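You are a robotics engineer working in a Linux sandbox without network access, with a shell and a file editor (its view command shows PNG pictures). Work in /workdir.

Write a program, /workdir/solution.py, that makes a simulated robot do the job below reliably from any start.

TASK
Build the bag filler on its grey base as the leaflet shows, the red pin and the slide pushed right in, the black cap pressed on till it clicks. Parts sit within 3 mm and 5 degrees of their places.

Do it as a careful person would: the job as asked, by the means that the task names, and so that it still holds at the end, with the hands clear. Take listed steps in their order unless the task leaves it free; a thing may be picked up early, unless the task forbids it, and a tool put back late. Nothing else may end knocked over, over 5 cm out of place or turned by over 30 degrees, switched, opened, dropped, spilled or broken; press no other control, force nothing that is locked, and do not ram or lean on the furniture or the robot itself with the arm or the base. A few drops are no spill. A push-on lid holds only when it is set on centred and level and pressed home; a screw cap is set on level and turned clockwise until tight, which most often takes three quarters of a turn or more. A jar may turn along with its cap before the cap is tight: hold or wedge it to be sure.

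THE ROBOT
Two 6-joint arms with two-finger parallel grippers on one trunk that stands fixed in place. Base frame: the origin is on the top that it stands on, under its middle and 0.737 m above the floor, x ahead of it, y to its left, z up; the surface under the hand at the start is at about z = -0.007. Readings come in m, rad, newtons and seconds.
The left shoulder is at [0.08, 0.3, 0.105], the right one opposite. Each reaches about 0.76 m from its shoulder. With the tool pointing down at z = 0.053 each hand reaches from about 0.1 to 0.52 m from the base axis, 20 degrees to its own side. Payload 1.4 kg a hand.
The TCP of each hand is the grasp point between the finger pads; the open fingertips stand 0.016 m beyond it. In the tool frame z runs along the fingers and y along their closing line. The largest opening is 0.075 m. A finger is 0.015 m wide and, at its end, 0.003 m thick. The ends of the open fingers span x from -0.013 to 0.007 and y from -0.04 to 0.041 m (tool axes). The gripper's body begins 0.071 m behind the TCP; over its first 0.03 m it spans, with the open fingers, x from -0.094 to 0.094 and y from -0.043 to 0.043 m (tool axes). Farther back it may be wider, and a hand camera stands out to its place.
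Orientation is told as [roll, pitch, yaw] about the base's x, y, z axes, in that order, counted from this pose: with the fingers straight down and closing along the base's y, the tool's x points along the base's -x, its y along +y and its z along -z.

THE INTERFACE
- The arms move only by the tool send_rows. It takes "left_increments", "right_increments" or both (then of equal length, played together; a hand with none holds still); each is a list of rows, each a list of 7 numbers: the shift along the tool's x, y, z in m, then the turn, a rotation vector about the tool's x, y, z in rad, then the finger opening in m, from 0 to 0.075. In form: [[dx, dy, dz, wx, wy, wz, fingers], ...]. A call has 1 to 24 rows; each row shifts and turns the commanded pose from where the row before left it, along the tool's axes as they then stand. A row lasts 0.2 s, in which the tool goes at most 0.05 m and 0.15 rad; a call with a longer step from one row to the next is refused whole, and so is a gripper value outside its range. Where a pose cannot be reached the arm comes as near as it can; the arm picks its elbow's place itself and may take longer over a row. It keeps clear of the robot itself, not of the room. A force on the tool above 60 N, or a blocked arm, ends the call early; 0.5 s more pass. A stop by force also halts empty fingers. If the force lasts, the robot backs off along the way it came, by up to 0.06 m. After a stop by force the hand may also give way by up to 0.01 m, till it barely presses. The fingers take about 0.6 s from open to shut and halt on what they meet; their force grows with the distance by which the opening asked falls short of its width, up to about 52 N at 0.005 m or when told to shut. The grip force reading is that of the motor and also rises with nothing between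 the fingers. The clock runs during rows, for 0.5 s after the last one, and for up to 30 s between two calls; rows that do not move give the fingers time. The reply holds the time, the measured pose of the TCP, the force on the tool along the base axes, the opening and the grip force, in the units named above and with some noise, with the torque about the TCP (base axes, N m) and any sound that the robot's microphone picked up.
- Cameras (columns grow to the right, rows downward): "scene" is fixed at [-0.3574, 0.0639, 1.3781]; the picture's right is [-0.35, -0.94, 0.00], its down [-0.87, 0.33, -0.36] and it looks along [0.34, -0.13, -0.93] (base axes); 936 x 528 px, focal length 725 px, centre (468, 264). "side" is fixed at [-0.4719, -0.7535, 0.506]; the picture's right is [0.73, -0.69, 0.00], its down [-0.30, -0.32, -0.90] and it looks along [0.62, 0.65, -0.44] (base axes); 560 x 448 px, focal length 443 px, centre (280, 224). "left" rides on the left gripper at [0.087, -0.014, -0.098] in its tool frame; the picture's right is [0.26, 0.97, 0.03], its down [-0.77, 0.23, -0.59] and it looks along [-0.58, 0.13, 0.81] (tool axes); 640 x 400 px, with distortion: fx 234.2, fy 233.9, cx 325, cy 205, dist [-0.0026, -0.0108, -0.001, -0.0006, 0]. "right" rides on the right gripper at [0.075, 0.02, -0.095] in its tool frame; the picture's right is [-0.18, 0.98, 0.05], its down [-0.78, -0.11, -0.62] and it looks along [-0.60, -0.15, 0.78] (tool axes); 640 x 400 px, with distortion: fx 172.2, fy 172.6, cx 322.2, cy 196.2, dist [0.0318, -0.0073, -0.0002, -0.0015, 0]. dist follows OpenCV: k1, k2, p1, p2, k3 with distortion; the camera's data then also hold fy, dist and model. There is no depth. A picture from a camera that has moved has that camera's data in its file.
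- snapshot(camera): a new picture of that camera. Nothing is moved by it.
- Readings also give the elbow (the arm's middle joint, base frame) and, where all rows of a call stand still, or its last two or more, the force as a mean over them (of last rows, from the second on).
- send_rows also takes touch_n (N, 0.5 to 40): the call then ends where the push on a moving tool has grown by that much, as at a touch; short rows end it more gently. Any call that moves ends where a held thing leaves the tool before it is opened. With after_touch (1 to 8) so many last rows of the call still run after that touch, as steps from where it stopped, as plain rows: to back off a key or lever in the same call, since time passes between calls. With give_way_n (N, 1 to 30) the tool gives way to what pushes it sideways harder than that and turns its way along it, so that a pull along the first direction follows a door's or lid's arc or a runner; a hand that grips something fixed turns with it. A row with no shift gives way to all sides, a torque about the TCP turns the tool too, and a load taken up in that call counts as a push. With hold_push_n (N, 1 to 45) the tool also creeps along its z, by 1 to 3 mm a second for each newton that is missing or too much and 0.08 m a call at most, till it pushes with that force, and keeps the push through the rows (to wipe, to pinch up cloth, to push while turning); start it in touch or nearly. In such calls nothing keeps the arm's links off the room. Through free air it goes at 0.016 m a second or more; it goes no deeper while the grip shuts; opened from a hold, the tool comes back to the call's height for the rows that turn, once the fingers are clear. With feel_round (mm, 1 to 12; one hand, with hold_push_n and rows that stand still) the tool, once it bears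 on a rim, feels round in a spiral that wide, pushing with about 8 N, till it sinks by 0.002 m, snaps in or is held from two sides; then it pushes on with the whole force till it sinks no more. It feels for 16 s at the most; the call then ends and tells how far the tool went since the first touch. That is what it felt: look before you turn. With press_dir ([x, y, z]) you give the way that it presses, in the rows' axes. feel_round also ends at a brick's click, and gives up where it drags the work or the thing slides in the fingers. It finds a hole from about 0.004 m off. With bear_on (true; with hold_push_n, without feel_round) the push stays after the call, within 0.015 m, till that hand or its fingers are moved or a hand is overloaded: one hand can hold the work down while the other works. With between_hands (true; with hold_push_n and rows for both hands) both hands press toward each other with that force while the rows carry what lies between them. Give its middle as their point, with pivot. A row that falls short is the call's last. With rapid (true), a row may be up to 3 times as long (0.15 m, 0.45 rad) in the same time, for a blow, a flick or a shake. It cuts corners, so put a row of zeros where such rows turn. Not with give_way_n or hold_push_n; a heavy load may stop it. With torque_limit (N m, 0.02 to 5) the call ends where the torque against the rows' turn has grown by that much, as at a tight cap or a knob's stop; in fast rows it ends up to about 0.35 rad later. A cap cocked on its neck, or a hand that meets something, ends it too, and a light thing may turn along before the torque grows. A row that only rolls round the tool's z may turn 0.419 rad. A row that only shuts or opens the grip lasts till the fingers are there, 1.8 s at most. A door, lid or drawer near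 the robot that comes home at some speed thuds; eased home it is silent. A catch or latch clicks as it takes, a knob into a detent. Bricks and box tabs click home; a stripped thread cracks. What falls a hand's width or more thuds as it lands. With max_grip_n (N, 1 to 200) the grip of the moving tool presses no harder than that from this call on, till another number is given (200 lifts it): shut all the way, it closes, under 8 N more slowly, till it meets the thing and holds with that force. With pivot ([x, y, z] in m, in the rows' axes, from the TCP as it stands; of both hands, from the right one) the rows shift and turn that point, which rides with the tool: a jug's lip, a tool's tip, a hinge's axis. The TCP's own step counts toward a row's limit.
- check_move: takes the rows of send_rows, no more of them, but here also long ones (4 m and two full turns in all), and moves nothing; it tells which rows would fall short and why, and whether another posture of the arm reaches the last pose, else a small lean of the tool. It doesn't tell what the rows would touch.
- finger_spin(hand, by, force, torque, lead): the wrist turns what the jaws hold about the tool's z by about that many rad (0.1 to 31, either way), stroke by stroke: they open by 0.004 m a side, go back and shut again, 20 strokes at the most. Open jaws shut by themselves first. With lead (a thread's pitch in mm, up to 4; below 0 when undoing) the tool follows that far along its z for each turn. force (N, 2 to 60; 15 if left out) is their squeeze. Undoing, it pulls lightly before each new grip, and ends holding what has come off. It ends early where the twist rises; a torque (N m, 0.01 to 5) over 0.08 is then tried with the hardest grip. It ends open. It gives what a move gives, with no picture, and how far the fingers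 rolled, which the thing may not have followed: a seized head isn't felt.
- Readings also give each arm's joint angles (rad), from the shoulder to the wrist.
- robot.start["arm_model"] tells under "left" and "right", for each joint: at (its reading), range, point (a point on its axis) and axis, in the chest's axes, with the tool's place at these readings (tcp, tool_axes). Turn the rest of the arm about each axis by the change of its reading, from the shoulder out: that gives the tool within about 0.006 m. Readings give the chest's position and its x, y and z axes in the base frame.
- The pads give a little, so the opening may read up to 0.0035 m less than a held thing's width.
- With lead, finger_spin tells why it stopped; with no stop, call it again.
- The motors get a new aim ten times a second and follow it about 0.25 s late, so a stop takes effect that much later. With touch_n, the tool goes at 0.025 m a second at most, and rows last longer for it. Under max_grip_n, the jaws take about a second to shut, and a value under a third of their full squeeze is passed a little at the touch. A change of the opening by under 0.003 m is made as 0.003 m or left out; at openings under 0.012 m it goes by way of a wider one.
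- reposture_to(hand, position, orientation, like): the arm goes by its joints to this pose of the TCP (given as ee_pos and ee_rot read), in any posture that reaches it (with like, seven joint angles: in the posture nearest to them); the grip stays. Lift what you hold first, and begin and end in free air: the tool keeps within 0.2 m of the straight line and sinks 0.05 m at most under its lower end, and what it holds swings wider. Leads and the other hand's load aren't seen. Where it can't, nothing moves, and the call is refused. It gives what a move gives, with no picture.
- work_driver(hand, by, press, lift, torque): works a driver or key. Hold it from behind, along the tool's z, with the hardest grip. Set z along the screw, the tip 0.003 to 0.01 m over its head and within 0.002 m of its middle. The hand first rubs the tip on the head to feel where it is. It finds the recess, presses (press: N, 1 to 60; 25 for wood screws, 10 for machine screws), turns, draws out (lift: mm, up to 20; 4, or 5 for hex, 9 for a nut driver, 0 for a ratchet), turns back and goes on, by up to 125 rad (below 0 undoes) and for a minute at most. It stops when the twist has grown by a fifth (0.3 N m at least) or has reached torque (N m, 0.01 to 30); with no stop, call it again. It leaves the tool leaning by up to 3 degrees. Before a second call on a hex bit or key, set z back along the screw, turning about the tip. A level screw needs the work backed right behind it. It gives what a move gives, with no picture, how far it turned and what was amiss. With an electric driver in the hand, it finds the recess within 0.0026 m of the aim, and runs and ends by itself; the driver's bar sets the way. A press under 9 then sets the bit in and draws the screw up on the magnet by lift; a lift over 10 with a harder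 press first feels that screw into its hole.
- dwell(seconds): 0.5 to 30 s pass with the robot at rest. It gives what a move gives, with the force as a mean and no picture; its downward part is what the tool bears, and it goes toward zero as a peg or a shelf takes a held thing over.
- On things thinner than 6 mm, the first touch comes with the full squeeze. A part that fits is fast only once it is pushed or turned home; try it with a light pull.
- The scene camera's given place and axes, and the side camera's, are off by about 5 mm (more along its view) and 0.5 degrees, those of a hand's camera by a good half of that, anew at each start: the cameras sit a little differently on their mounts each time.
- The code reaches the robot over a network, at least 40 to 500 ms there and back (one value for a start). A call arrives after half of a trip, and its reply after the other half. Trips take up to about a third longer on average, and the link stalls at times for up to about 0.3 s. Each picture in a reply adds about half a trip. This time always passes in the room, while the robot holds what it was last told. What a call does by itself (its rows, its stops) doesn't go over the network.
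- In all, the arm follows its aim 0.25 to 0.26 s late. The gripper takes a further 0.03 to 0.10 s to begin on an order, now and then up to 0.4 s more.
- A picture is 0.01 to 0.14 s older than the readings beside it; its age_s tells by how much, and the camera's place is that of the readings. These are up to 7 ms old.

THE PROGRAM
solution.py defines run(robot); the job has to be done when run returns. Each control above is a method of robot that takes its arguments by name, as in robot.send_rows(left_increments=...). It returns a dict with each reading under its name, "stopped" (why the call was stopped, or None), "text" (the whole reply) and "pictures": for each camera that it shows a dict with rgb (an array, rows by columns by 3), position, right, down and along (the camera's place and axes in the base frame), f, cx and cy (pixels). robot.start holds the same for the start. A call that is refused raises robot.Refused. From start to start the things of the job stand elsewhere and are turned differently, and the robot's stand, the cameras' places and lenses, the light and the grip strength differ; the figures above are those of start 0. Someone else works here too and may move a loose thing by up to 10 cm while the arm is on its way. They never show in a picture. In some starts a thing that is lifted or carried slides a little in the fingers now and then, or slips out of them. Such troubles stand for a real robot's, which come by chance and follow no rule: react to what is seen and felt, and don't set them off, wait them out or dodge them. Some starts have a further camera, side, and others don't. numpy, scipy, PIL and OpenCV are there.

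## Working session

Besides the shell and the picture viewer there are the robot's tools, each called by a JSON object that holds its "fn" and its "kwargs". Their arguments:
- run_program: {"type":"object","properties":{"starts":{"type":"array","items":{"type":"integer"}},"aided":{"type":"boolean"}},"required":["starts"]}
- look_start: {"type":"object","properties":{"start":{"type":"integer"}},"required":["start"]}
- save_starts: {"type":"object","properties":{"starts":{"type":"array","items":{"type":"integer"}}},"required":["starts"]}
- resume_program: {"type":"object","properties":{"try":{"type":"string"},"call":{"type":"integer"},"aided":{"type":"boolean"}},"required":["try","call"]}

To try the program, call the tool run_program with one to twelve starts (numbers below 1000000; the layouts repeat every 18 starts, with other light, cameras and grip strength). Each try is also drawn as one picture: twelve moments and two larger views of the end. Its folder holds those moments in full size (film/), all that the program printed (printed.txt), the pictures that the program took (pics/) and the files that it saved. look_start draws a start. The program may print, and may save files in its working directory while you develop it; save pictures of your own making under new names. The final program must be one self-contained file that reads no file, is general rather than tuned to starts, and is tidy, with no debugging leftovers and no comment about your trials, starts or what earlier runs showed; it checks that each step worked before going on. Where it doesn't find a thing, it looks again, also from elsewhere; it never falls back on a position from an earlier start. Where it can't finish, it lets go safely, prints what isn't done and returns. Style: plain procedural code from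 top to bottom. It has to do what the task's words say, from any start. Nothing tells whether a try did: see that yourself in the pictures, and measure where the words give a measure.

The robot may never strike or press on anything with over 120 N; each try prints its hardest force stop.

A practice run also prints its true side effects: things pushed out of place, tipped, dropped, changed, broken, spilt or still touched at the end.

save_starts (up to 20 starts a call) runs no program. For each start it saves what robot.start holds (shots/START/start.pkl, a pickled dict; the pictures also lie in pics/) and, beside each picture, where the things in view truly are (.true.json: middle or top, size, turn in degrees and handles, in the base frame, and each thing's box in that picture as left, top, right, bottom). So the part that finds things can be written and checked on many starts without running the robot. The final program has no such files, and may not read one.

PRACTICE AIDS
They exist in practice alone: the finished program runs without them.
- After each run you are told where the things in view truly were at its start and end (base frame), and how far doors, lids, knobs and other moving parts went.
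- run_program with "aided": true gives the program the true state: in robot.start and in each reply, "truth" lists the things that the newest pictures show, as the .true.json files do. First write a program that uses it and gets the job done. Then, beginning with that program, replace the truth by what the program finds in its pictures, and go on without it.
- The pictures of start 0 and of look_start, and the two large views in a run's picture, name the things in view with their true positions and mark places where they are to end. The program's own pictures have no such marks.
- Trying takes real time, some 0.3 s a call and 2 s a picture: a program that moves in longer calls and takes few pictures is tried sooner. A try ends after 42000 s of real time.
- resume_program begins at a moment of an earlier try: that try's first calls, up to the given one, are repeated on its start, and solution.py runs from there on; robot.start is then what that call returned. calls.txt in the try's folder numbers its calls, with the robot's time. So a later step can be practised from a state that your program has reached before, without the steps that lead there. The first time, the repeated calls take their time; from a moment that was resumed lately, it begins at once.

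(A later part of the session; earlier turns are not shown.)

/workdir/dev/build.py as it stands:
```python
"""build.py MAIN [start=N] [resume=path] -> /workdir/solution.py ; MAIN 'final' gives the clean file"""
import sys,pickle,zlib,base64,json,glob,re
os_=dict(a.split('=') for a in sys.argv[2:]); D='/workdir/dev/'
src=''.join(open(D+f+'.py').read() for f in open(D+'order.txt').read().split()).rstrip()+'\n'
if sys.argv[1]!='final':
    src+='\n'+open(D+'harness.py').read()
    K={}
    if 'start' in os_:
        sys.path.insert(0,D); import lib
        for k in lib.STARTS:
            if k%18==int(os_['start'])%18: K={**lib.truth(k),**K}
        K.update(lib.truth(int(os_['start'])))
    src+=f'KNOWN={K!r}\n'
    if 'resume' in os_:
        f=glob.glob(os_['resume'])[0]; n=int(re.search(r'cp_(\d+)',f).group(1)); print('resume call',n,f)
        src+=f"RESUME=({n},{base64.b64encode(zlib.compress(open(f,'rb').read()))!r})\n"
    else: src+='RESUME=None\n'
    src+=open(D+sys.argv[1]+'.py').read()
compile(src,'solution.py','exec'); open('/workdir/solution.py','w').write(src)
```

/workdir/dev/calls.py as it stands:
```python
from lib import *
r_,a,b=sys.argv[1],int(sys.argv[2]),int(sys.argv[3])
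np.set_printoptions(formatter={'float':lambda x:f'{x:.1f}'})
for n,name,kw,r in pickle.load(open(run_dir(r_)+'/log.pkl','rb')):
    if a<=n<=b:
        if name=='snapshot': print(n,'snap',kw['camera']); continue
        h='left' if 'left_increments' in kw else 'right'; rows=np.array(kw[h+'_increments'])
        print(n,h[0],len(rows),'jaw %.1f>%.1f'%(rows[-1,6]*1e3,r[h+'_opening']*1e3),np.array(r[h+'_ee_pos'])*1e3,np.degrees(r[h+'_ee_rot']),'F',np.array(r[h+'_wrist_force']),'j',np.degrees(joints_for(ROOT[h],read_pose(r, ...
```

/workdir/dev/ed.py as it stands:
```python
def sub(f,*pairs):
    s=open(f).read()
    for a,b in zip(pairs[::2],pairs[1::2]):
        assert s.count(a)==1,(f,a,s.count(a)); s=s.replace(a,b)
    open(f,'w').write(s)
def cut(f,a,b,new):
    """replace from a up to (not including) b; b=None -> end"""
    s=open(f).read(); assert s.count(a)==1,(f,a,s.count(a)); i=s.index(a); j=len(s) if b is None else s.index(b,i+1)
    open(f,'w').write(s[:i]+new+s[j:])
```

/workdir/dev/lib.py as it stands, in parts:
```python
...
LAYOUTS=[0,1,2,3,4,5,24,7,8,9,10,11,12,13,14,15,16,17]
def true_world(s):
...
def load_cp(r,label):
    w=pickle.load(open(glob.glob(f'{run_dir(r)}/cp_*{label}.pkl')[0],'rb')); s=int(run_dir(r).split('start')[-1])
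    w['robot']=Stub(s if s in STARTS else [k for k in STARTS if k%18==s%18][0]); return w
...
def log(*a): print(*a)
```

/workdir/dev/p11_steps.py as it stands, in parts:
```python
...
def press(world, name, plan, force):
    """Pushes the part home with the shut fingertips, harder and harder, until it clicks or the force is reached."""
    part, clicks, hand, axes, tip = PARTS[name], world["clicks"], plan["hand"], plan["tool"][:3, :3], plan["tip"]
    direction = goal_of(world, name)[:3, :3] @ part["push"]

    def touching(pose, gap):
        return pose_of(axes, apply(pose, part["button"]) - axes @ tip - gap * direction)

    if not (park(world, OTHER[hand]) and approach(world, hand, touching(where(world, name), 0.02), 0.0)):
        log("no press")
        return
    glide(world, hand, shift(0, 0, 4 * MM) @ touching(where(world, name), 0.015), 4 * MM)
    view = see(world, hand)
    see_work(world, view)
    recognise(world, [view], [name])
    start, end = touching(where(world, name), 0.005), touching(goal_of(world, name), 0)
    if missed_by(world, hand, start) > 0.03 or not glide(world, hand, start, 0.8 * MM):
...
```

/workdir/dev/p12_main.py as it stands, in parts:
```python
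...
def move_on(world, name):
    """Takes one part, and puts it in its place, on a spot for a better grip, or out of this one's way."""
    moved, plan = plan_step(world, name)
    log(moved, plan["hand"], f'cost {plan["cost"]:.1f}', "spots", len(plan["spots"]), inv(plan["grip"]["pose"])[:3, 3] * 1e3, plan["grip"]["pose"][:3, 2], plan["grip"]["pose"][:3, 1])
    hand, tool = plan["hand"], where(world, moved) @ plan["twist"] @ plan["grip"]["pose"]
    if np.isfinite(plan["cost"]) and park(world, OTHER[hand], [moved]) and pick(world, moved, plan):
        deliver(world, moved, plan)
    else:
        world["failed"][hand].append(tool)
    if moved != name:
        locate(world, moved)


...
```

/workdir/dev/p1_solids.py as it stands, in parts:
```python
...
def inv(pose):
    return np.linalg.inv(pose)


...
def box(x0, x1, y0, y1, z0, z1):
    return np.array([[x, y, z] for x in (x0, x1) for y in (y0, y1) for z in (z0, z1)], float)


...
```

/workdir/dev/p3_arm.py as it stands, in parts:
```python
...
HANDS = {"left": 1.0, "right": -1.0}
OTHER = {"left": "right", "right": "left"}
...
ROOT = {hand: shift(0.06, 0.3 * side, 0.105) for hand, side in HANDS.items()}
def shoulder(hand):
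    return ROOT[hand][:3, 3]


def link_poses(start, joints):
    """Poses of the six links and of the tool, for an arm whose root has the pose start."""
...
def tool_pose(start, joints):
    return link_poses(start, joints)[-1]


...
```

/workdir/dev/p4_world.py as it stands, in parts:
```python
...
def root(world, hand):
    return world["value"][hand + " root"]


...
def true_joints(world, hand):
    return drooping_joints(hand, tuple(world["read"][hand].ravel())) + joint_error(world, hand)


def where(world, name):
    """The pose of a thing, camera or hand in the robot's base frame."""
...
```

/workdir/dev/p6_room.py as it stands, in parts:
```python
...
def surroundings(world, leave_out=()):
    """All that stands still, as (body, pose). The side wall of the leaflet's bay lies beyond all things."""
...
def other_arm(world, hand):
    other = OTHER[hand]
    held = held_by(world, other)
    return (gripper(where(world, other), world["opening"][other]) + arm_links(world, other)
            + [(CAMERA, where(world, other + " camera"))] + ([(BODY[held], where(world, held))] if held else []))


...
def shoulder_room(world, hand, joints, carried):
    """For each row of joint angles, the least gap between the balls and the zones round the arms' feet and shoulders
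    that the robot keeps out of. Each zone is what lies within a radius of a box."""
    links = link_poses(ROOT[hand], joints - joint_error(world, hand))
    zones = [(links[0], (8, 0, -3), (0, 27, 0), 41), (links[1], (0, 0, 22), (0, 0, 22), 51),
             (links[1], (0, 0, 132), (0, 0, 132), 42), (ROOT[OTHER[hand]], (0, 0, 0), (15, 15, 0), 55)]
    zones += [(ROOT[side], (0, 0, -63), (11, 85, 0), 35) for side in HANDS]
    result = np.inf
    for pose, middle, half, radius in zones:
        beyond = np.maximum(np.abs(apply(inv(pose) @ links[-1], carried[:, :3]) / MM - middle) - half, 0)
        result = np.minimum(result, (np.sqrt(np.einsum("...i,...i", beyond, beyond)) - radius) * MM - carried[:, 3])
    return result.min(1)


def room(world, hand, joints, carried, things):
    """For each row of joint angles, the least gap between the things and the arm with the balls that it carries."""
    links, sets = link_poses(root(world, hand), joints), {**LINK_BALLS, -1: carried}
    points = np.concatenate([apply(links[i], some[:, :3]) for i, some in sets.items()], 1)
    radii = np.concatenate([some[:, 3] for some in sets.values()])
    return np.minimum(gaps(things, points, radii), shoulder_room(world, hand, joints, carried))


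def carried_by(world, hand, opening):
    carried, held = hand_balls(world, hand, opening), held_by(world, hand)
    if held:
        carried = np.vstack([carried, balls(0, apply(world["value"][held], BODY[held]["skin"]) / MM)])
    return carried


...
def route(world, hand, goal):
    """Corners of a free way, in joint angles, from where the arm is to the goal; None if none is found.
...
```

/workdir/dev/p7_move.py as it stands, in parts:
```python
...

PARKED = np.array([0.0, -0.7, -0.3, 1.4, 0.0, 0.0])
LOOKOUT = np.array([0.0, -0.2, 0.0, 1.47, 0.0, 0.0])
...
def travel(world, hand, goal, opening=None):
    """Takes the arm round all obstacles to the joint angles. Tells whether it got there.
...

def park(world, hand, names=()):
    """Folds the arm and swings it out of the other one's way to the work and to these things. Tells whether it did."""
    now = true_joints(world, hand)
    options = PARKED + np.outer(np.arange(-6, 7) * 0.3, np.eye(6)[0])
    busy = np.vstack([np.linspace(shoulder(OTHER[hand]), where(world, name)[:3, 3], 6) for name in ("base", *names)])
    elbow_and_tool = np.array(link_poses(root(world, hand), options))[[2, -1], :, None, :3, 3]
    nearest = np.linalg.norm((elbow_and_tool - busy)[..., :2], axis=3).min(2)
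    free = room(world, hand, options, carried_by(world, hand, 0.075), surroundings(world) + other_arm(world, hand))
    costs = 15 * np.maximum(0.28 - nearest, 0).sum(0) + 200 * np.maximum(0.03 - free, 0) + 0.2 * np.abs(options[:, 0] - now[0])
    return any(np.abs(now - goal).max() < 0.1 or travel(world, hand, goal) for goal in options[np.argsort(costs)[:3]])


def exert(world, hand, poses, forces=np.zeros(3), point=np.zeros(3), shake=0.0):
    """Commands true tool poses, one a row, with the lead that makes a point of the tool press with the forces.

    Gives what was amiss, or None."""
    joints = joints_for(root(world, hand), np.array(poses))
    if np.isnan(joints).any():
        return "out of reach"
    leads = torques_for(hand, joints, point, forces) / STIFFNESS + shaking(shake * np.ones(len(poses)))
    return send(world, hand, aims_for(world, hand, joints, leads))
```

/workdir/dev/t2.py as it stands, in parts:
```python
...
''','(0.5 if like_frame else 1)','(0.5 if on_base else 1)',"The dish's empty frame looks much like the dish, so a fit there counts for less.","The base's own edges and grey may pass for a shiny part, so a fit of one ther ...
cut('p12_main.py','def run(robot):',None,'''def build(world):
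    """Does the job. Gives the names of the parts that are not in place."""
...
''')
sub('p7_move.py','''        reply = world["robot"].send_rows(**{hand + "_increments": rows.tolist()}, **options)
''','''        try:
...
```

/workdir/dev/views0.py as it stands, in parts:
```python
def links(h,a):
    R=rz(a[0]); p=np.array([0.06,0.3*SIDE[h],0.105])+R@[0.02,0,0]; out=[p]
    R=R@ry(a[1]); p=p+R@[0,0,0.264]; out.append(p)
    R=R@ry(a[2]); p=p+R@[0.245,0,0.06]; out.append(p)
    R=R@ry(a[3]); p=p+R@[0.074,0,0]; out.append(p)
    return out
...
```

{"fn": "run_program", "kwargs": {"starts": [0,1,5,8,9,11,15], "aided": true}}

```text
start 0: the program ran to its end; ended at 241 s after 75 calls; force stops 0; side effects: none; picture: runs/024_start0/film.png
truly, at the start (base frame, m): filler base middle [0.242, -0.124, 0.023], turned 76.0 degrees; spill dish middle [0.046, -0.147, 0.003], turned 15.0 degrees; filler column middle [0.049, 0.138, 0.077], turned -128.0 degrees; red locking pin middle [0.223, 0.253, 0.017], turned -96.0 degrees; filler head middle [0.339, 0.193, 0.033], turned 24.0 degrees; bag spout middle [-0.031, -0.45, 0.02], turned -32.0 degrees; portion slide middle [0.215, -0.292, 0.014], turned -145.0 degrees; slide cover middle [0.392, -0.024, 0.004], turned 1.0 degrees; cracker hopper middle [0.276, -0.45, 0.035], turned -26.0 degrees; hopper lid middle [0.335, -0.289, 0.007], turned -90.0 degrees; column cap middle [0.194, 0.131, 0.008], turned 12.0 degrees; filler parts board middle [0.313, 0.173, 0.008], turned -96.0 degrees; filler leaflet middle [0.541, -0.133, 0.126], turned -95.0 degrees; insulating bar middle [0.206, -0.556, -0.001], turned -3.0 degrees; black arm grip middle [0.372, -0.63, 0.001], turned -97.0 degrees;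 jaw cover middle [0.187, -0.627, -0.002], turned -6.0 degrees
truly, at the end (base frame, m): filler base middle [0.242, -0.124, 0.023], turned 76.0 degrees; spill dish middle [0.046, -0.147, 0.003], turned 15.0 degrees; filler column middle [0.049, 0.138, 0.077], turned -128.0 degrees; red locking pin middle [0.223, 0.253, 0.017], turned -96.0 degrees; filler head middle [0.339, 0.193, 0.033], turned 24.0 degrees; bag spout middle [-0.031, -0.45, 0.02], turned -32.0 degrees; portion slide middle [0.215, -0.292, 0.014], turned -145.0 degrees; slide cover middle [0.392, -0.024, 0.004], turned 1.0 degrees; cracker hopper middle [0.276, -0.45, 0.035], turned -26.0 degrees; hopper lid middle [0.335, -0.289, 0.007], turned -90.0 degrees; column cap middle [0.194, 0.131, 0.008], turned 12.0 degrees; insulating bar middle [0.206, -0.556, -0.001], turned -3.0 degrees
not in place: dish, column, pin, head, cap, spout, slide, cover, hopper, lid

start 1: the program ran to its end; ended at 478 s after 91 calls; force stops 0; side effects: none; picture: runs/024_start1/film.png
truly, at the start (base frame, m): filler base middle [0.248, 0.185, 0.021], turned -81.0 degrees; spill dish middle [0.39, 0.224, 0.001], turned -98.0 degrees; filler column middle [0.325, 0.657, 0.075], turned -163.0 degrees; red locking pin middle [0.153, 0.521, 0.015], turned -85.0 degrees; filler head middle [0.255, 0.429, 0.031], turned -120.0 degrees; bag spout middle [0.041, 0.107, 0.018], turned 58.0 degrees; portion slide middle [0.275, -0.023, 0.012], turned 12.0 degrees; slide cover middle [0.381, -0.039, 0.002], turned 176.0 degrees; cracker hopper middle [0.531, -0.109, 0.033], turned 123.0 degrees; hopper lid middle [0.417, 0.073, 0.005], turned -93.0 degrees; column cap middle [0.137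, 0.401, 0.006], turned 10.0 degrees; jaw cover middle [0.36, -0.311, -0.004], turned 10.0 degrees; brass terminal nut middle [0.371, -0.362, -0.002], turned -82.0 degrees; insulating bar middle [0.389, -0.219, -0.003], turned 11.0 degrees; filler leaflet middle [0.567, 0.268, 0.124], turned -80.0 degrees; black arm grip middle [0.561, -0.245, 0.0], turned -81.0 degrees
truly, at the end (base frame, m): filler base middle [0.248, 0.185, 0.021], turned -81.0 degrees; spill dish middle [0.39, 0.224, 0.001], turned -98.0 degrees; filler column middle [0.325, 0.657, 0.075], turned -163.0 degrees; red locking pin middle [0.153, 0.521, 0.015], turned -85.0 degrees; filler head middle [0.255, 0.429, 0.031], turned -120.0 degrees; portion slide middle [0.275, -0.023, 0.012], turned 12.0 degrees; slide cover middle [0.381, -0.039, 0.002], turned 176.0 degrees; cracker hopper middle [0.531, -0.109, 0.033], turned 123.0 degrees; hopper lid middle [0.417, 0.073, 0.005], turned -93.0 degrees; column cap middle [0.137, 0.401, 0.006], turned 10.0 degrees; filler parts board middle [0.258, 0.461, 0.006], turned -85.0 degrees
not in place: dish, column, pin, head, cap, spout, slide, cover, hopper, lid

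start 5: the program ran to its end; ended at 287 s after 56 calls; force stops 0; side effects: none; picture: runs/024_start5/film.png
truly, at the start (base frame, m): filler base middle [0.258, -0.026, 0.024], turned 82.0 degrees; spill dish middle [0.408, -0.134, 0.004], turned -85.0 degrees; filler column middle [0.564, 0.217, 0.078], turned 73.0 degrees; red locking pin middle [0.282, 0.289, 0.018], turned -96.0 degrees; filler head middle [0.365, 0.205, 0.034], turned -105.0 degrees; bag spout middle [0.056, -0.105, 0.021], turned 149.0 degrees; portion slide middle [0.216, -0.406, 0.015], turned -178.0 degrees; slide cover middle [0.214, -0.194, 0.005], turned 38.0 degrees; cracker hopper middle [0.429, -0.407, 0.036], turned -154.0 degrees; hopper lid middle [0.385, -0.265, 0.008], turned 29.0 degrees; column cap middle [0.115, 0.15, 0.001], turned -169.0 degrees; filler parts board middle [0.373, 0.21, 0.009], turned -96.0 degrees; insulating bar middle [0.25, -0.508, 0.0], turned -7.0 degrees; black arm grip middle [0.47, -0.55, 0.002], turned -101.0 degrees; filler leaflet middle [0.611, -0.075, 0.126], turned -96.0 degrees; jaw cover middle [0.213, -0.553, -0.001], turned -9.0 degrees
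truly, at the end (base frame, m): filler base middle [0.258, -0.026, 0.024], turned 82.0 degrees; spill dish middle [0.408, -0.134, 0.004], turned -85.0 degrees; filler column middle [0.564, 0.217, 0.078], turned 73.0 degrees; red locking pin middle [0.282, 0.289, 0.018], turned -96.0 degrees; filler head middle [0.365, 0.205, 0.034], turned -105.0 degrees; bag spout middle [0.056, -0.105, 0.021], turned 149.0 degrees; portion slide middle [0.216, -0.406, 0.015], turned -178.0 degrees; slide cover middle [0.214, -0.194, 0.005], turned 38.0 degrees; cracker hopper middle [0.429, -0.407, 0.036], turned -154.0 degrees; hopper lid middle [0.385, -0.265, 0.008], turned 29.0 degrees; column cap middle [0.115, 0.15, 0.001], turned -169.0 degrees
not in place: dish, column, pin, head, cap, spout, slide, cover, hopper, lid

start 8: the program ran to its end; ended at 330 s after 146 calls; force stops 0; side effects: none; picture: runs/024_start8/film.png
truly, at the start (base frame, m): filler base middle [0.274, -0.122, 0.02], turned -107.0 degrees; spill dish middle [0.423, -0.228, 0.0], turned -105.0 degrees; filler column middle [0.45, -0.041, 0.074], turned 58.0 degrees; red locking pin middle [0.318, 0.24, 0.014], turned -110.0 degrees; filler head middle [0.35, 0.144, 0.03], turned -120.0 degrees; bag spout middle [0.083, -0.097, 0.017], turned 107.0 degrees; portion slide middle [0.123, -0.485, 0.011], turned -126.0 degrees; slide cover middle [0.192, -0.343, 0.001], turned -151.0 degrees; cracker hopper middle [0.336, -0.52, 0.032], turned 55.0 degrees; hopper lid middle [0.378, -0.378, 0.004], turned 156.0 degrees; column cap middle [0.149, 0.153, -0.003], turned -60.0 degrees; filler parts board middle [0.388, 0.141, 0.005], turned -110.0 degrees; filler leaflet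 middle [0.601, -0.193, 0.123], turned -98.0 degrees; insulating bar middle [0.208, -0.6, -0.004], turned -9.0 degrees; black arm grip middle [0.415, -0.687, -0.001], turned -53.0 degrees; jaw cover middle [0.171, -0.664, -0.004], turned 0.0 degrees
truly, at the end (base frame, m): filler base middle [0.274, -0.122, 0.02], turned -107.0 degrees; spill dish middle [0.228, -0.129, 0.012], turned -107.0 degrees; filler column middle [0.324, -0.08, 0.086], turned 73.0 degrees; red locking pin middle [0.313, -0.075, 0.024], turned -110.0 degrees; filler head middle [0.35, 0.144, 0.03], turned -120.0 degrees; bag spout middle [0.083, -0.097, 0.017], turned 107.0 degrees; portion slide middle [0.123, -0.485, 0.011], turned -126.0 degrees; slide cover middle [0.192, -0.343, 0.001], turned -151.0 degrees; cracker hopper middle [0.336, -0.52, 0.032], turned 55.0 degrees; hopper lid middle [0.378, -0.378, 0.004], turned 156.0 degrees; column cap middle [0.149, 0.153, -0.003], turned -60.0 degrees; filler parts board middle [0.388, 0.141, 0.005], turned -110.0 degrees; filler leaflet middle [0.601, -0.193, 0.123], turned -98.0 degrees
CRASH

start 9: the program ran to its end; ended at 298 s after 84 calls; force stops 0; side effects: none; picture: runs/024_start9/film.png
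truly, at the start (base frame, m): filler base middle [0.245, 0.31, 0.023], turned -91.0 degrees; spill dish middle [0.191, 0.123, 0.003], turned -74.0 degrees; filler column middle [0.312, 0.617, 0.085], turned -105.0 degrees; red locking pin middle [0.166, 0.627, 0.017], turned -95.0 degrees; filler head middle [0.289, 0.447, 0.033], turned 72.0 degrees; bag spout middle [0.075, 0.124, 0.02], turned 120.0 degrees; portion slide middle [0.174, 0.016, 0.014], turned -90.0 degrees; slide cover middle [0.381, 0.373, 0.004], turned -179.0 degrees; cracker hopper middle [0.405, -0.044, 0.035], turned -154.0 degrees; hopper lid middle [0.372, 0.16, 0.007], turned 68.0 degrees; column cap middle [0.068, 0.511, 0.0], turned -91.0 degrees; black arm grip middle [0.402, -0.205, 0.001], turned -91.0 degrees; filler leaflet middle [0.537, 0.387, 0.125], turned -88.0 degrees; heating element middle [0.387, -0.423, 0.015], turned -98.0 degrees; element board middle [0.387, -0.423, 0.005], turned -98.0 degrees; brass terminal nut middle [0.268, -0.265, -0.001], turned -134.0 degrees
truly, at the end (base frame, m): filler base middle [0.245, 0.31, 0.023], turned -91.0 degrees; spill dish middle [0.191, 0.123, 0.003], turned -74.0 degrees; filler column middle [0.312, 0.617, 0.085], turned -105.0 degrees; red locking pin middle [0.166, 0.627, 0.017], turned -95.0 degrees; filler head middle [0.289, 0.447, 0.033], turned 72.0 degrees; bag spout middle [0.075, 0.124, 0.02], turned 120.0 degrees; portion slide middle [0.174, 0.016, 0.014], turned -90.0 degrees; slide cover middle [0.381, 0.373, 0.004], turned -179.0 degrees; cracker hopper middle [0.405, -0.044, 0.035], turned -154.0 degrees; hopper lid middle [0.372, 0.16, 0.007], turned 68.0 degrees; column cap middle [0.068, 0.511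, 0.0], turned -91.0 degrees
not in place: dish, column, pin, head, cap, spout, slide, cover, hopper, lid

start 11: the program ran to its end; ended at 338 s after 58 calls; force stops 0; side effects: none; picture: runs/024_start11/film.png
truly, at the start (base frame, m): filler base middle [0.291, -0.073, 0.022], turned 86.0 degrees; spill dish middle [0.445, -0.011, 0.002], turned -96.0 degrees; filler column middle [0.11, 0.182, 0.012], turned 99.0 degrees; red locking pin middle [0.236, 0.289, 0.016], turned -91.0 degrees; filler head middle [0.484, 0.419, 0.021], turned -110.0 degrees; bag spout middle [0.433, -0.311, 0.019], turned -109.0 degrees; portion slide middle [0.258, -0.374, 0.013], turned -98.0 degrees; slide cover middle [0.155, -0.203, 0.003], turned -107.0 degrees; cracker hopper middle [0.575, -0.302, 0.034], turned -92.0 degrees; hopper lid middle [0.44, -0.194, 0.006], turned -75.0 degrees; column cap middle [0.069, 0.166, -0.001], turned -155.0 degrees; filler parts board middle [0.334, 0.218, 0.007], turned -91.0 degrees; insulating bar middle [0.329, -0.51, -0.002], turned 2.0 degrees; black arm grip middle [0.539, -0.552, 0.001], turned -126.0 degrees; jaw cover middle [0.351, -0.592, -0.003], turned 13.0 degrees; filler leaflet middle [0.615, 0.023, 0.125], turned -90.0 degrees
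truly, at the end (base frame, m): filler base middle [0.291, -0.073, 0.022], turned 86.0 degrees; spill dish middle [0.445, -0.011, 0.002], turned -96.0 degrees; filler column middle [0.11, 0.182, 0.012], turned 99.0 degrees; red locking pin middle [0.236, 0.289, 0.016], turned -91.0 degrees; filler head middle [0.484, 0.419, 0.021], turned -110.0 degrees; bag spout middle [0.433, -0.311, 0.019], turned -109.0 degrees; portion slide middle [0.258, -0.374, 0.013], turned -98.0 degrees; slide cover middle [0.155, -0.203, 0.003], turned -107.0 degrees; cracker hopper middle [0.575, -0.302, 0.034], turned -92.0 degrees; hopper lid middle [0.44, -0.194, 0.006], turned -75.0 degrees; column cap middle [0.069, 0.166, -0.001], turned -155.0 degrees
not in place: dish, column, pin, head, cap, spout, slide, cover, hopper, lid

start 15: the program ran to its end; ended at 354 s after 104 calls; force stops 0; side effects: none; picture: runs/024_start15/film.png
truly, at the start (base frame, m): filler base middle [0.304, 0.033, 0.025], turned -173.0 degrees; spill dish middle [0.46, 0.066, 0.005], turned -84.0 degrees; filler column middle [0.558, 0.34, 0.079], turned -141.0 degrees; red locking pin middle [0.165, 0.334, 0.019], turned -74.0 degrees; filler head middle [0.271, 0.296, 0.035], turned -88.0 degrees; bag spout middle [0.34, -0.089, 0.022], turned 28.0 degrees; portion slide middle [0.332, -0.286, 0.016], turned -173.0 degrees; slide cover middle [0.157, -0.129, 0.006], turned -168.0 degrees; cracker hopper middle [0.585, -0.199, 0.037], turned -168.0 degrees; hopper lid middle [0.467, -0.097, 0.009], turned -77.0 degrees; column cap middle [0.089, 0.14, 0.002], turned -2.0 degrees; insulating bar middle [0.373, -0.394, 0.001], turned 41.0 degrees; filler parts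 board middle [0.279, 0.293, 0.01], turned -74.0 degrees; black arm grip middle [0.556, -0.372, 0.004], turned -40.0 degrees; jaw cover middle [0.411, -0.479, 0.0], turned 12.0 degrees; brass terminal nut middle [0.453, -0.547, 0.002], turned -119.0 degrees
truly, at the end (base frame, m): filler base middle [0.304, 0.033, 0.025], turned -173.0 degrees; spill dish middle [0.46, 0.066, 0.005], turned -84.0 degrees; filler column middle [0.558, 0.34, 0.079], turned -141.0 degrees; red locking pin middle [0.165, 0.334, 0.019], turned -74.0 degrees; filler head middle [0.271, 0.296, 0.035], turned -88.0 degrees; bag spout middle [0.34, -0.089, 0.022], turned 28.0 degrees; portion slide middle [0.332, -0.286, 0.016], turned -173.0 degrees; slide cover middle [0.157, -0.129, 0.006], turned -168.0 degrees; cracker hopper middle [0.585, -0.199, 0.037], turned -168.0 degrees; hopper lid middle [0.467, -0.097, 0.009], turned -77.0 degrees; column cap middle [0.089, 0.14, 0.002], turned -2.0 degrees; filler parts board middle [0.279, 0.293, 0.01], turned -74.0 degrees
not in place: dish, column, pin, head, cap, spout, slide, cover, hopper, lid
```

```bash
cd /workdir/runs; tail -12 024_start8/log.txt | cut -c1-200; for s in 0 5; do echo == $s; grep -v " see " 024_start$s/log.txt | cut -c1-160 | head -45; done
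```

```text
    return seen and (push_home(world, name) if pushed else misfit(world, name) < leeway)
                     ~~~~~~~~~^^^^^^^^^^^^^
  File "solution.py", line 2023, in push_home
    press(world, name, plan, part["force"] + 1.5 * attempt)
    ~~~~~^^^^^^^^^^^^^^^^^^^^^^^^^^^^^^^^^^^^^^^^^^^^^^^^^^
  File "solution.py", line 1998, in press
    log(" press", hand, cost, direction @ axes, between(end, where(world, hand)) * U)
                        ^^^^
NameError: name 'cost' is not defined

[146] == checkpoint end 598s
[146] end 598s 52 pics
== 0
[18]  find hopper 0.00 3s [300.0 0.0 -5005.0]
[18]  find spout 1.04 3s [-37.3 -446.5 -5.1]
[18]  find head 1.14 11s [289.5 205.5 -5.5]
[18]  find lid 1.21 4s [334.0 -288.8 -5.2]
[18]  find board 1.69 20s [314.3 171.5 -8.4]
[18]  find leaflet 2.43 4s [551.7 -140.3 -8.7]
[28]  find hopper 1.50 10s [275.2 -454.1 -8.6]
[28]  find base 1.17 29s [239.0 -127.4 -8.8]
[28]  find slide 1.12 31s [209.8 -290.7 -8.8]
[28]  find cover 1.04 23s [390.4 -26.5 -8.7]
[28]  find dish 1.03 27s [44.5 -150.2 -8.7]
[28]  find column 0.88 12s [46.3 137.5 -8.5]
[28]  find cap 1.28 2s [190.9 130.7 -0.9]
[28]  find pin 0.90 1s [194.8 256.7 17.2]
[40] survey [] [array([-0.6, -0.2, -0.3, -1.7, 2.0, 0.4]), array([0.3, -0.6, -0.3, -0.5, 1.0, 0.7])] -8.74312361219593
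[40] == checkpoint dish 275s
[43] dish right cost 2.7 spots 0 [0.0 -27.5 23.0] [0.0 0.0 -1.0] [0.0 1.0 0.0]
[46] dish right cost 2.9 spots 0 [-0.0 27.5 23.0] [0.0 0.0 -1.0] [0.0 -1.0 0.0]
[50] dish right cost 2.7 spots 0 [-0.0 44.5 23.0] [0.0 -0.0 -1.0] [-1.0 -0.0 0.0]
[53] dish left cost 3.8 spots 0 [4.1 27.5 25.4] [-0.3 -0.0 -1.0] [0.0 -1.0 0.0]
[59] dish right cost 5.2 spots 0 [0.0 -27.5 23.0] [0.0 0.0 -1.0] [0.0 1.0 0.0]
[62] dish right cost 5.4 spots 0 [-0.0 27.5 23.0] [0.0 0.0 -1.0] [0.0 -1.0 0.0]
[65] dish right cost 5.6 spots 0 [-2.1 44.5 22.9] [0.0 -0.1 -1.0] [-1.0 -0.0 0.0]
[68] dish left cost 6.4 spots 0 [4.1 27.5 25.4] [-0.3 -0.0 -1.0] [0.0 -1.0 0.0]
[72] dish right cost 6.7 spots 0 [6.1 -27.5 24.7] [0.4 0.0 -0.9] [0.0 1.0 0.0]
[75] == checkpoint end 532s
[75] end 532s 41 pics
== 5
[18]  find hopper 1.12 4s [421.7 -400.6 -5.5]
[18]  find spout 1.53 4s [48.9 -97.2 -6.2]
[18]  find head 1.13 10s [399.3 250.7 -5.0]
[18]  find lid 1.24 6s [381.5 -261.7 -6.2]
[18]  find board 1.92 18s [373.6 210.7 -8.3]
[18]  find leaflet 2.35 5s [621.5 -72.0 -8.4]
[28]  find base 1.26 31s [257.9 -25.3 -8.2]
[28]  find slide 0.98 27s [214.5 -402.8 -8.1]
[28]  find cover 1.08 23s [213.5 -194.9 -8.1]
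[28]  find dish 1.31 18s [408.2 -134.0 -8.1]
[28]  find column 0.99 12s [566.6 219.1 -8.0]
[28]  find cap 1.03 9s [114.1 152.4 -8.2]
[28]  find pin 0.90 3s [257.0 295.1 15.7]
[37]     send_rows {} right hand out of reach, approached as far as the arm can: row 1 (row 1: the arm can't take that pose from this posture; short by 0.038 m 
[38]     send_rows {} right hand out of reach, approached as far as the arm can: row 1 (row 1: the arm can't take that pose from this posture; short by 0.039 m 
[39]     send_rows {} right hand out of reach, approached as far as the arm can: row 2 (row 2: joint 4 at its end (1 is at the shoulder); short by 0.035 m and 0
[39] survey [] [array([0.1, 0.1, -0.4, -0.6, -0.9, -0.3]), array([0.1, 0.3, 0.0, 0.9, -0.6, -2.9])] -7.980015228947658
[39] == checkpoint dish 255s
[41]  find dish 1.10 4s [407.6 -134.1 -8.0]
[42]  find dish 1.10 5s [407.6 -134.1 -8.0]
[43]  find dish 1.10 3s [407.5 -134.1 -8.0]
[44]  find dish 1.10 6s [407.5 -134.1 -8.0]
[45]  find dish 1.10 4s [407.5 -134.2 -8.0]
[46]  find dish 1.10 7s [407.5 -134.2 -7.9]
[47]  find dish 1.10 5s [407.4 -134.2 -7.9]
[48]  find dish 1.10 7s [407.4 -134.2 -7.9]
[49]  find dish 1.10 6s [407.4 -134.2 -7.9]
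[50]  find dish 1.10 7s [407.4 -134.2 -7.9]
[51]  find dish 1.10 5s [407.3 -134.2 -7.9]
[52]  find dish 1.10 3s [407.3 -134.2 -7.9]
[53]  find dish 1.10 4s [407.3 -134.2 -7.9]
[54]  find dish 1.10 7s [407.3 -134.2 -7.9]
[54]  locate FAILED dish
[56] == checkpoint end 765s
[56] end 765s 36 pics
```

```bash
cd /workdir/dev; cat > t.py <<'E'
from lib import *
for s in (0,5):
    w=load_cp(f'024_start{s}','end'); print(s,w['doubtful'],w['jaws'],w['opening'])
    for h in HANDS:
        now=true_joints(w,h); c=carried_by(w,h,w['opening'][h]); print(h,now,room(w,h,now[None],c,surroundings(w))*1e3,room(w,h,now[None],c,other_arm(w,h))*1e3,shoulder_room(w,h,now[None],c))
        options = PARKED + np.outer(np.arange(-6, 7) * 0.3, np.eye(6)[0])
        print(room(w,h,options,c,surroundings(w))*1e3, [route(w,h,o) is not None for o in options[4:9]])
E
python3 t.py; sed -n 29,50p ../runs/024_start0/calls.txt | cut -c1-150; python3 calls.py 024_start5 29 39 | cut -c1-220
```

```text
0 set() {'left': 0.011, 'right': 0.075} {'left': 0.0112, 'right': 0.0752}
left [ 3.1  -0.42 -0.26  3.35  0.02  3.13] [24.16] [24.16] [0.02]
[-136.99 -136.75 -119.17  -85.84  -39.72   15.07   50.     22.38    0.29  -25.16  -43.02  -47.78  -42.02] [False, False, False, False, False]
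right [-0.89 -0.7  -0.29  1.39 -0.02 -0.  ] [50.] [50.] [0.11]
[50.   50.   48.97 50.   50.   50.   50.   50.   50.   50.   50.   50.   50.  ] [True, True, True, True, True]
5 set() {'left': 0.075, 'right': 0.075} {'left': 0.075, 'right': 0.075}
left [ 2.66 -0.42 -0.25  3.38 -0.2   3.07] [25.62] [25.62] [0.03]
[-70.09 -69.44 -51.48 -17.8   28.57  50.    50.    50.    45.29  23.19  14.29  17.98  14.65] [False, False, False, False, False]
right [-1.16 -0.39 -0.26  3.31  0.13 -3.13] [9.16] [9.16] [0.01]
[50.   50.   45.18 50.   50.   50.   50.   50.   50.   50.   50.   50.   50.  ] [False, False, False, False, False]
29 90.1 s send_rows
30 90.5 s snapshot
31 95.6 s send_rows
32 98.6 s send_rows
33 99.0 s snapshot
34 102.2 s send_rows
35 102.6 s snapshot
36 107.4 s send_rows
37 111.5 s send_rows
38 111.9 s snapshot
39 115.8 s send_rows
40 116.2 s snapshot
41 117.6 s snapshot
42 120.7 s send_rows
43 121.1 s snapshot
44 127.5 s snapshot
45 129.7 s send_rows
46 130.1 s snapshot
47 136.4 s snapshot
48 145.7 s send_rows
49 148.4 s send_rows
50 148.8 s snapshot
29 l 5 jaw 75.0>75.0 [434.9 219.1 222.0] [5.5 -23.1 -18.6] F [3.4 -0.4 2.0] j [-14  17 -27  77   4   4] 
30 snap left
31 r 7 jaw 75.0>75.0 [24.8 -166.7 413.2] [9.3 -67.6 93.6] F [0.5 0.5 1.5] j [ 99 -40 -17  79   4   2] 
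32 l 10 jaw 75.0>75.0 [300.1 17.4 93.7] [-50.6 18.3 -26.5] F [2.9 -0.7 1.1] j [-29  40 -14  79 -51  -4] 
33 snap left
34 l 12 jaw 75.0>75.0 [184.1 -54.5 115.7] [15.1 -15.4 -32.5] F [1.7 -4.6 1.2] j [-76  30 -21  81  21 -45] 
35 snap left
36 l 12 jaw 75.0>75.0 [189.9 262.8 411.5] [0.8 -67.9 -17.1] F [0.1 -0.1 -2.6] j [157 -24 -13 195  -6 178] 
37 r 22 jaw 75.0>75.0 [25.8 -166.6 413.3] [8.3 -67.6 94.2] F [0.5 0.8 -1.3] j [158 -36 -23  94 -49  32] 
38 r 21 jaw 75.0>75.0 [25.4 -166.9 413.4] [7.5 -67.7 95.4] F [0.2 -0.2 0.1] j [-143  -21  -25  181  -58  142] 
39 r 24 jaw 75.0>75.0 [34.3 -187.7 392.8] [-1.3 -61.9 105.5] F [0.1 0.8 -0.7] j [ -67  -23  -15  189    8 -176] 
```

```bash
cd /workdir/dev; cat > t.py <<'E'
from ed import *
sub('p7_move.py','PARKED = np.array([0.0, -0.7, -0.3, 1.4, 0.0, 0.0])','PARKED = np.array([0.0, -0.15, -0.85, 1.1, 0.0, 0.0])')
cut('p7_move.py','def park(','def exert(','''def park(world, hand):
    """Raises the arm and swings it away from the work, out of the other one's way. Tells whether it did."""
    now, options = true_joints(world, hand), PARKED + np.outer(np.arange(-4, 5) * 0.3, np.eye(6)[0])
    busy = np.linspace(shoulder(OTHER[hand]), where(world, "base")[:3, 3], 6)
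    nearest = np.linalg.norm((tool_pose(root(world, hand), options)[:, None, :3, 3] - busy)[..., :2], axis=2).min(1)
    free = room(world, hand, options, carried_by(world, hand, 0.075), surroundings(world) + other_arm(world, hand))
    costs = 8 * np.maximum(0.3 - nearest, 0) + 200 * np.maximum(0.045 - free, 0) + 0.2 * np.abs(options[:, 0] - now[0])
    return any(np.abs(now - goal).max() < 0.1 or travel(world, hand, goal) for goal in options[np.argsort(costs)[:3]])


''')
sub('p12_main.py','park(world, OTHER[hand], [moved])','park(world, OTHER[hand])')
sub('p11_steps.py','log(" press", hand, cost,','log(" press", hand, plan["cost"],')
sub('p6_room.py','''    that the robot keeps out of. Each zone is what lies within a radius of a box."""''','''    that the robot keeps out of. Each zone is what lies within a radius of a box. The wrist keeps off the swing's axis."""''',
'    result = np.inf\n','    result = (inv(links[0]) @ links[4])[:, None, 0, 3] - 0.05\n')
E
python3 t.py; cat > t.py <<'E'
from lib import *
L=link_poses(ROOT['left'],PARKED); print([ (l[:3,3]*1e3).round() for l in L[2:]])
for s in LAYOUTS:
    w=true_world(s); h='left'; c=carried_by(w,h,.075); options = PARKED + np.outer(np.arange(-4, 5) * 0.3, np.eye(6)[0])
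    print(s,(room(w,h,options,c,surroundings(w))*1e3).round(), (room(w,'right',options,c,surroundings(w))*1e3).min())
E
python3 t.py
```

```text
[array([ 41., 300., 366.]), array([122., 300., 605.]), array([196., 300., 597.]), array([196., 300., 597.]), array([357., 300., 537.])]
0 [   4.   15.   30.   49.   25.  -44. -117. -172. -200.] 50.0
1 [50. 50. 50. 50. 50. 50. 50. 50. 50.] 50.0
2 [50. 50. 50. 50. 50. 50. 50. 36.  4.] 50.0
3 [ 50.  50.  50.  50.  50.  50.  50.   4. -28.] 50.0
4 [50. 50. 50. 50. 50. 50. 50. 50. 50.] 50.0
5 [  50.   50.   50.   50.   50.   26.  -47. -100. -128.] 50.0
24 [50. 50. 50. 50. 50. 50. 50. 50. 50.] 50.0
7 [50. 50. 50. 50. 50. 50. 50. 50. 50.] 50.0
8 [ -15.   -3.   13.   32.   -7.  -78. -149. -199. -200.] 50.0
9 [50. 50. 50. 50. 50. 50. 50. 50. 50.] 50.0
10 [50. 50. 50. 50. 50. 50. 50. 50. 50.] 50.0
11 [ 50.  50.  50.  50.  50.  50.  15. -46. -83.] 50.0
12 [50. 50. 50. 50. 50. 50. 50. 50. 27.] 50.0
13 [50. 50. 50. 50. 50. 50. 50. 35.  2.] 50.0
14 [50. 50. 50. 50. 50. 50. 50. 50. 50.] 50.0
15 [ 50.  50.  50.  50.  50.  50.  42. -15. -48.] 50.0
16 [50. 50. 50. 50. 50. 50. 50. 50. 33.] 50.0
17 [50. 50. 50. 50. 50. 50. 50. 50. 50.] 50.0
```

View /workdir/start0/pics/000_side.png

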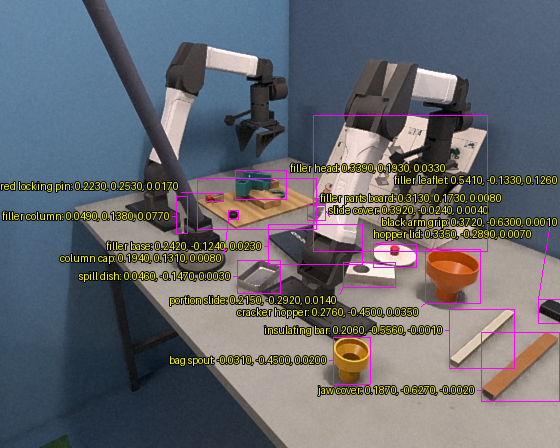

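```bash
cd /workdir/dev; rm -rf ../runs/024_start*/view_*; python3 build.py m6; python3 -m pyflakes ../solution.py 2>&1 | head
```

```text
python3.13: No module named pyflakes
```

{"fn": "run_program", "kwargs": {"starts": [0,1,8], "aided": true}}

```text
start 0: the program ran to its end; ended at 1746 s after 703 calls; force stops 0; side effects: none; picture: runs/025_start0/film.png
truly, at the start (base frame, m): filler base middle [0.242, -0.124, 0.023], turned 76.0 degrees; spill dish middle [0.046, -0.147, 0.003], turned 15.0 degrees; filler column middle [0.049, 0.138, 0.077], turned -128.0 degrees; red locking pin middle [0.223, 0.253, 0.017], turned -96.0 degrees; filler head middle [0.339, 0.193, 0.033], turned 24.0 degrees; bag spout middle [-0.031, -0.45, 0.02], turned -32.0 degrees; portion slide middle [0.215, -0.292, 0.014], turned -145.0 degrees; slide cover middle [0.392, -0.024, 0.004], turned 1.0 degrees; cracker hopper middle [0.276, -0.45, 0.035], turned -26.0 degrees; hopper lid middle [0.335, -0.289, 0.007], turned -90.0 degrees; column cap middle [0.194, 0.131, 0.008], turned 12.0 degrees; filler parts board middle [0.313, 0.173, 0.008], turned -96.0 degrees; filler leaflet middle [0.541, -0.133, 0.126], turned -95.0 degrees; insulating bar middle [0.206, -0.556, -0.001], turned -3.0 degrees; black arm grip middle [0.372, -0.63, 0.001], turned -97.0 degrees; jaw cover middle [0.187, -0.627, -0.002], turned -6.0 degrees
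truly, at the end (base frame, m): filler base middle [0.241, -0.123, 0.023], turned 75.0 degrees; spill dish middle [0.287, -0.115, 0.015], turned 75.0 degrees; filler column middle [0.193, -0.166, 0.089], turned -105.0 degrees; filler head middle [0.232, -0.128, 0.122], turned 75.0 degrees; bag spout middle [0.287, -0.113, 0.09], turned 119.0 degrees; portion slide middle [0.207, -0.091, 0.142], turned 75.0 degrees; slide cover middle [0.212, -0.093, 0.154], turned 75.0 degrees; cracker hopper middle [0.212, -0.093, 0.191], turned 61.0 degrees; hopper lid middle [0.213, -0.091, 0.24], turned -30.0 degrees; column cap middle [0.194, -0.165, 0.172], turned 41.0 degrees
the bag filler is built

start 1: the program ran to its end; ended at 1501 s after 592 calls; force stops 0; side effects: none; picture: runs/025_start1/film.png
truly, at the start (base frame, m): filler base middle [0.248, 0.185, 0.021], turned -81.0 degrees; spill dish middle [0.39, 0.224, 0.001], turned -98.0 degrees; filler column middle [0.325, 0.657, 0.075], turned -163.0 degrees; red locking pin middle [0.153, 0.521, 0.015], turned -85.0 degrees; filler head middle [0.255, 0.429, 0.031], turned -120.0 degrees; bag spout middle [0.041, 0.107, 0.018], turned 58.0 degrees; portion slide middle [0.275, -0.023, 0.012], turned 12.0 degrees; slide cover middle [0.381, -0.039, 0.002], turned 176.0 degrees; cracker hopper middle [0.531, -0.109, 0.033], turned 123.0 degrees; hopper lid middle [0.417, 0.073, 0.005], turned -93.0 degrees; column cap middle [0.137, 0.401, 0.006], turned 10.0 degrees; jaw cover middle [0.36, -0.311, -0.004], turned 10.0 degrees; brass terminal nut middle [0.371, -0.362, -0.002], turned -82.0 degrees; insulating bar middle [0.389, -0.219, -0.003], turned 11.0 degrees; filler leaflet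 middle [0.567, 0.268, 0.124], turned -80.0 degrees; black arm grip middle [0.561, -0.245, 0.0], turned -81.0 degrees
truly, at the end (base frame, m): filler base middle [0.246, 0.172, 0.021], turned -83.0 degrees; spill dish middle [0.206, 0.146, 0.013], turned -83.0 degrees; filler column middle [0.274, 0.23, 0.087], turned 97.0 degrees; red locking pin middle [0.267, 0.229, 0.025], turned -78.0 degrees; filler head middle [0.251, 0.181, 0.12], turned -83.0 degrees; bag spout middle [0.168, 0.028, 0.018], turned 59.0 degrees; portion slide middle [0.275, -0.023, 0.012], turned 12.0 degrees; slide cover middle [0.381, -0.039, 0.002], turned 176.0 degrees; cracker hopper middle [0.531, -0.109, 0.033], turned 123.0 degrees; hopper lid middle [0.417, 0.073, 0.005], turned -93.0 degrees; column cap middle [0.274, 0.229, 0.17], turned -117.0 degrees
the cap has slipped out of the fingers
not in place: cap, spout, slide, cover, hopper, lid

start 8: the program ran to its end; ended at 1010 s after 465 calls; force stops 0; side effects: none; picture: runs/025_start8/film.png
truly, at the start (base frame, m): filler base middle [0.274, -0.122, 0.02], turned -107.0 degrees; spill dish middle [0.423, -0.228, 0.0], turned -105.0 degrees; filler column middle [0.45, -0.041, 0.074], turned 58.0 degrees; red locking pin middle [0.318, 0.24, 0.014], turned -110.0 degrees; filler head middle [0.35, 0.144, 0.03], turned -120.0 degrees; bag spout middle [0.083, -0.097, 0.017], turned 107.0 degrees; portion slide middle [0.123, -0.485, 0.011], turned -126.0 degrees; slide cover middle [0.192, -0.343, 0.001], turned -151.0 degrees; cracker hopper middle [0.336, -0.52, 0.032], turned 55.0 degrees; hopper lid middle [0.378, -0.378, 0.004], turned 156.0 degrees; column cap middle [0.149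, 0.153, -0.003], turned -60.0 degrees; filler parts board middle [0.388, 0.141, 0.005], turned -110.0 degrees; filler leaflet middle [0.601, -0.193, 0.123], turned -98.0 degrees; insulating bar middle [0.208, -0.6, -0.004], turned -9.0 degrees; black arm grip middle [0.415, -0.687, -0.001], turned -53.0 degrees; jaw cover middle [0.171, -0.664, -0.004], turned 0.0 degrees
truly, at the end (base frame, m): filler base middle [0.274, -0.122, 0.02], turned -107.0 degrees; spill dish middle [0.229, -0.129, 0.012], turned -107.0 degrees; filler column middle [0.323, -0.08, 0.086], turned 73.0 degrees; red locking pin middle [0.318, -0.078, 0.024], turned -110.0 degrees; filler head middle [0.283, -0.116, 0.119], turned -107.0 degrees; bag spout middle [0.229, -0.13, 0.087], turned -15.0 degrees; portion slide middle [0.308, -0.154, 0.14], turned -107.0 degrees; slide cover middle [0.3, -0.153, 0.151], turned 73.0 degrees; cracker hopper middle [0.3, -0.155, 0.188], turned 125.0 degrees; hopper lid middle [0.3, -0.155, 0.237], turned -161.0 degrees; column cap middle [0.323, -0.081, 0.169], turned -92.0 degrees
the bag filler is built
```

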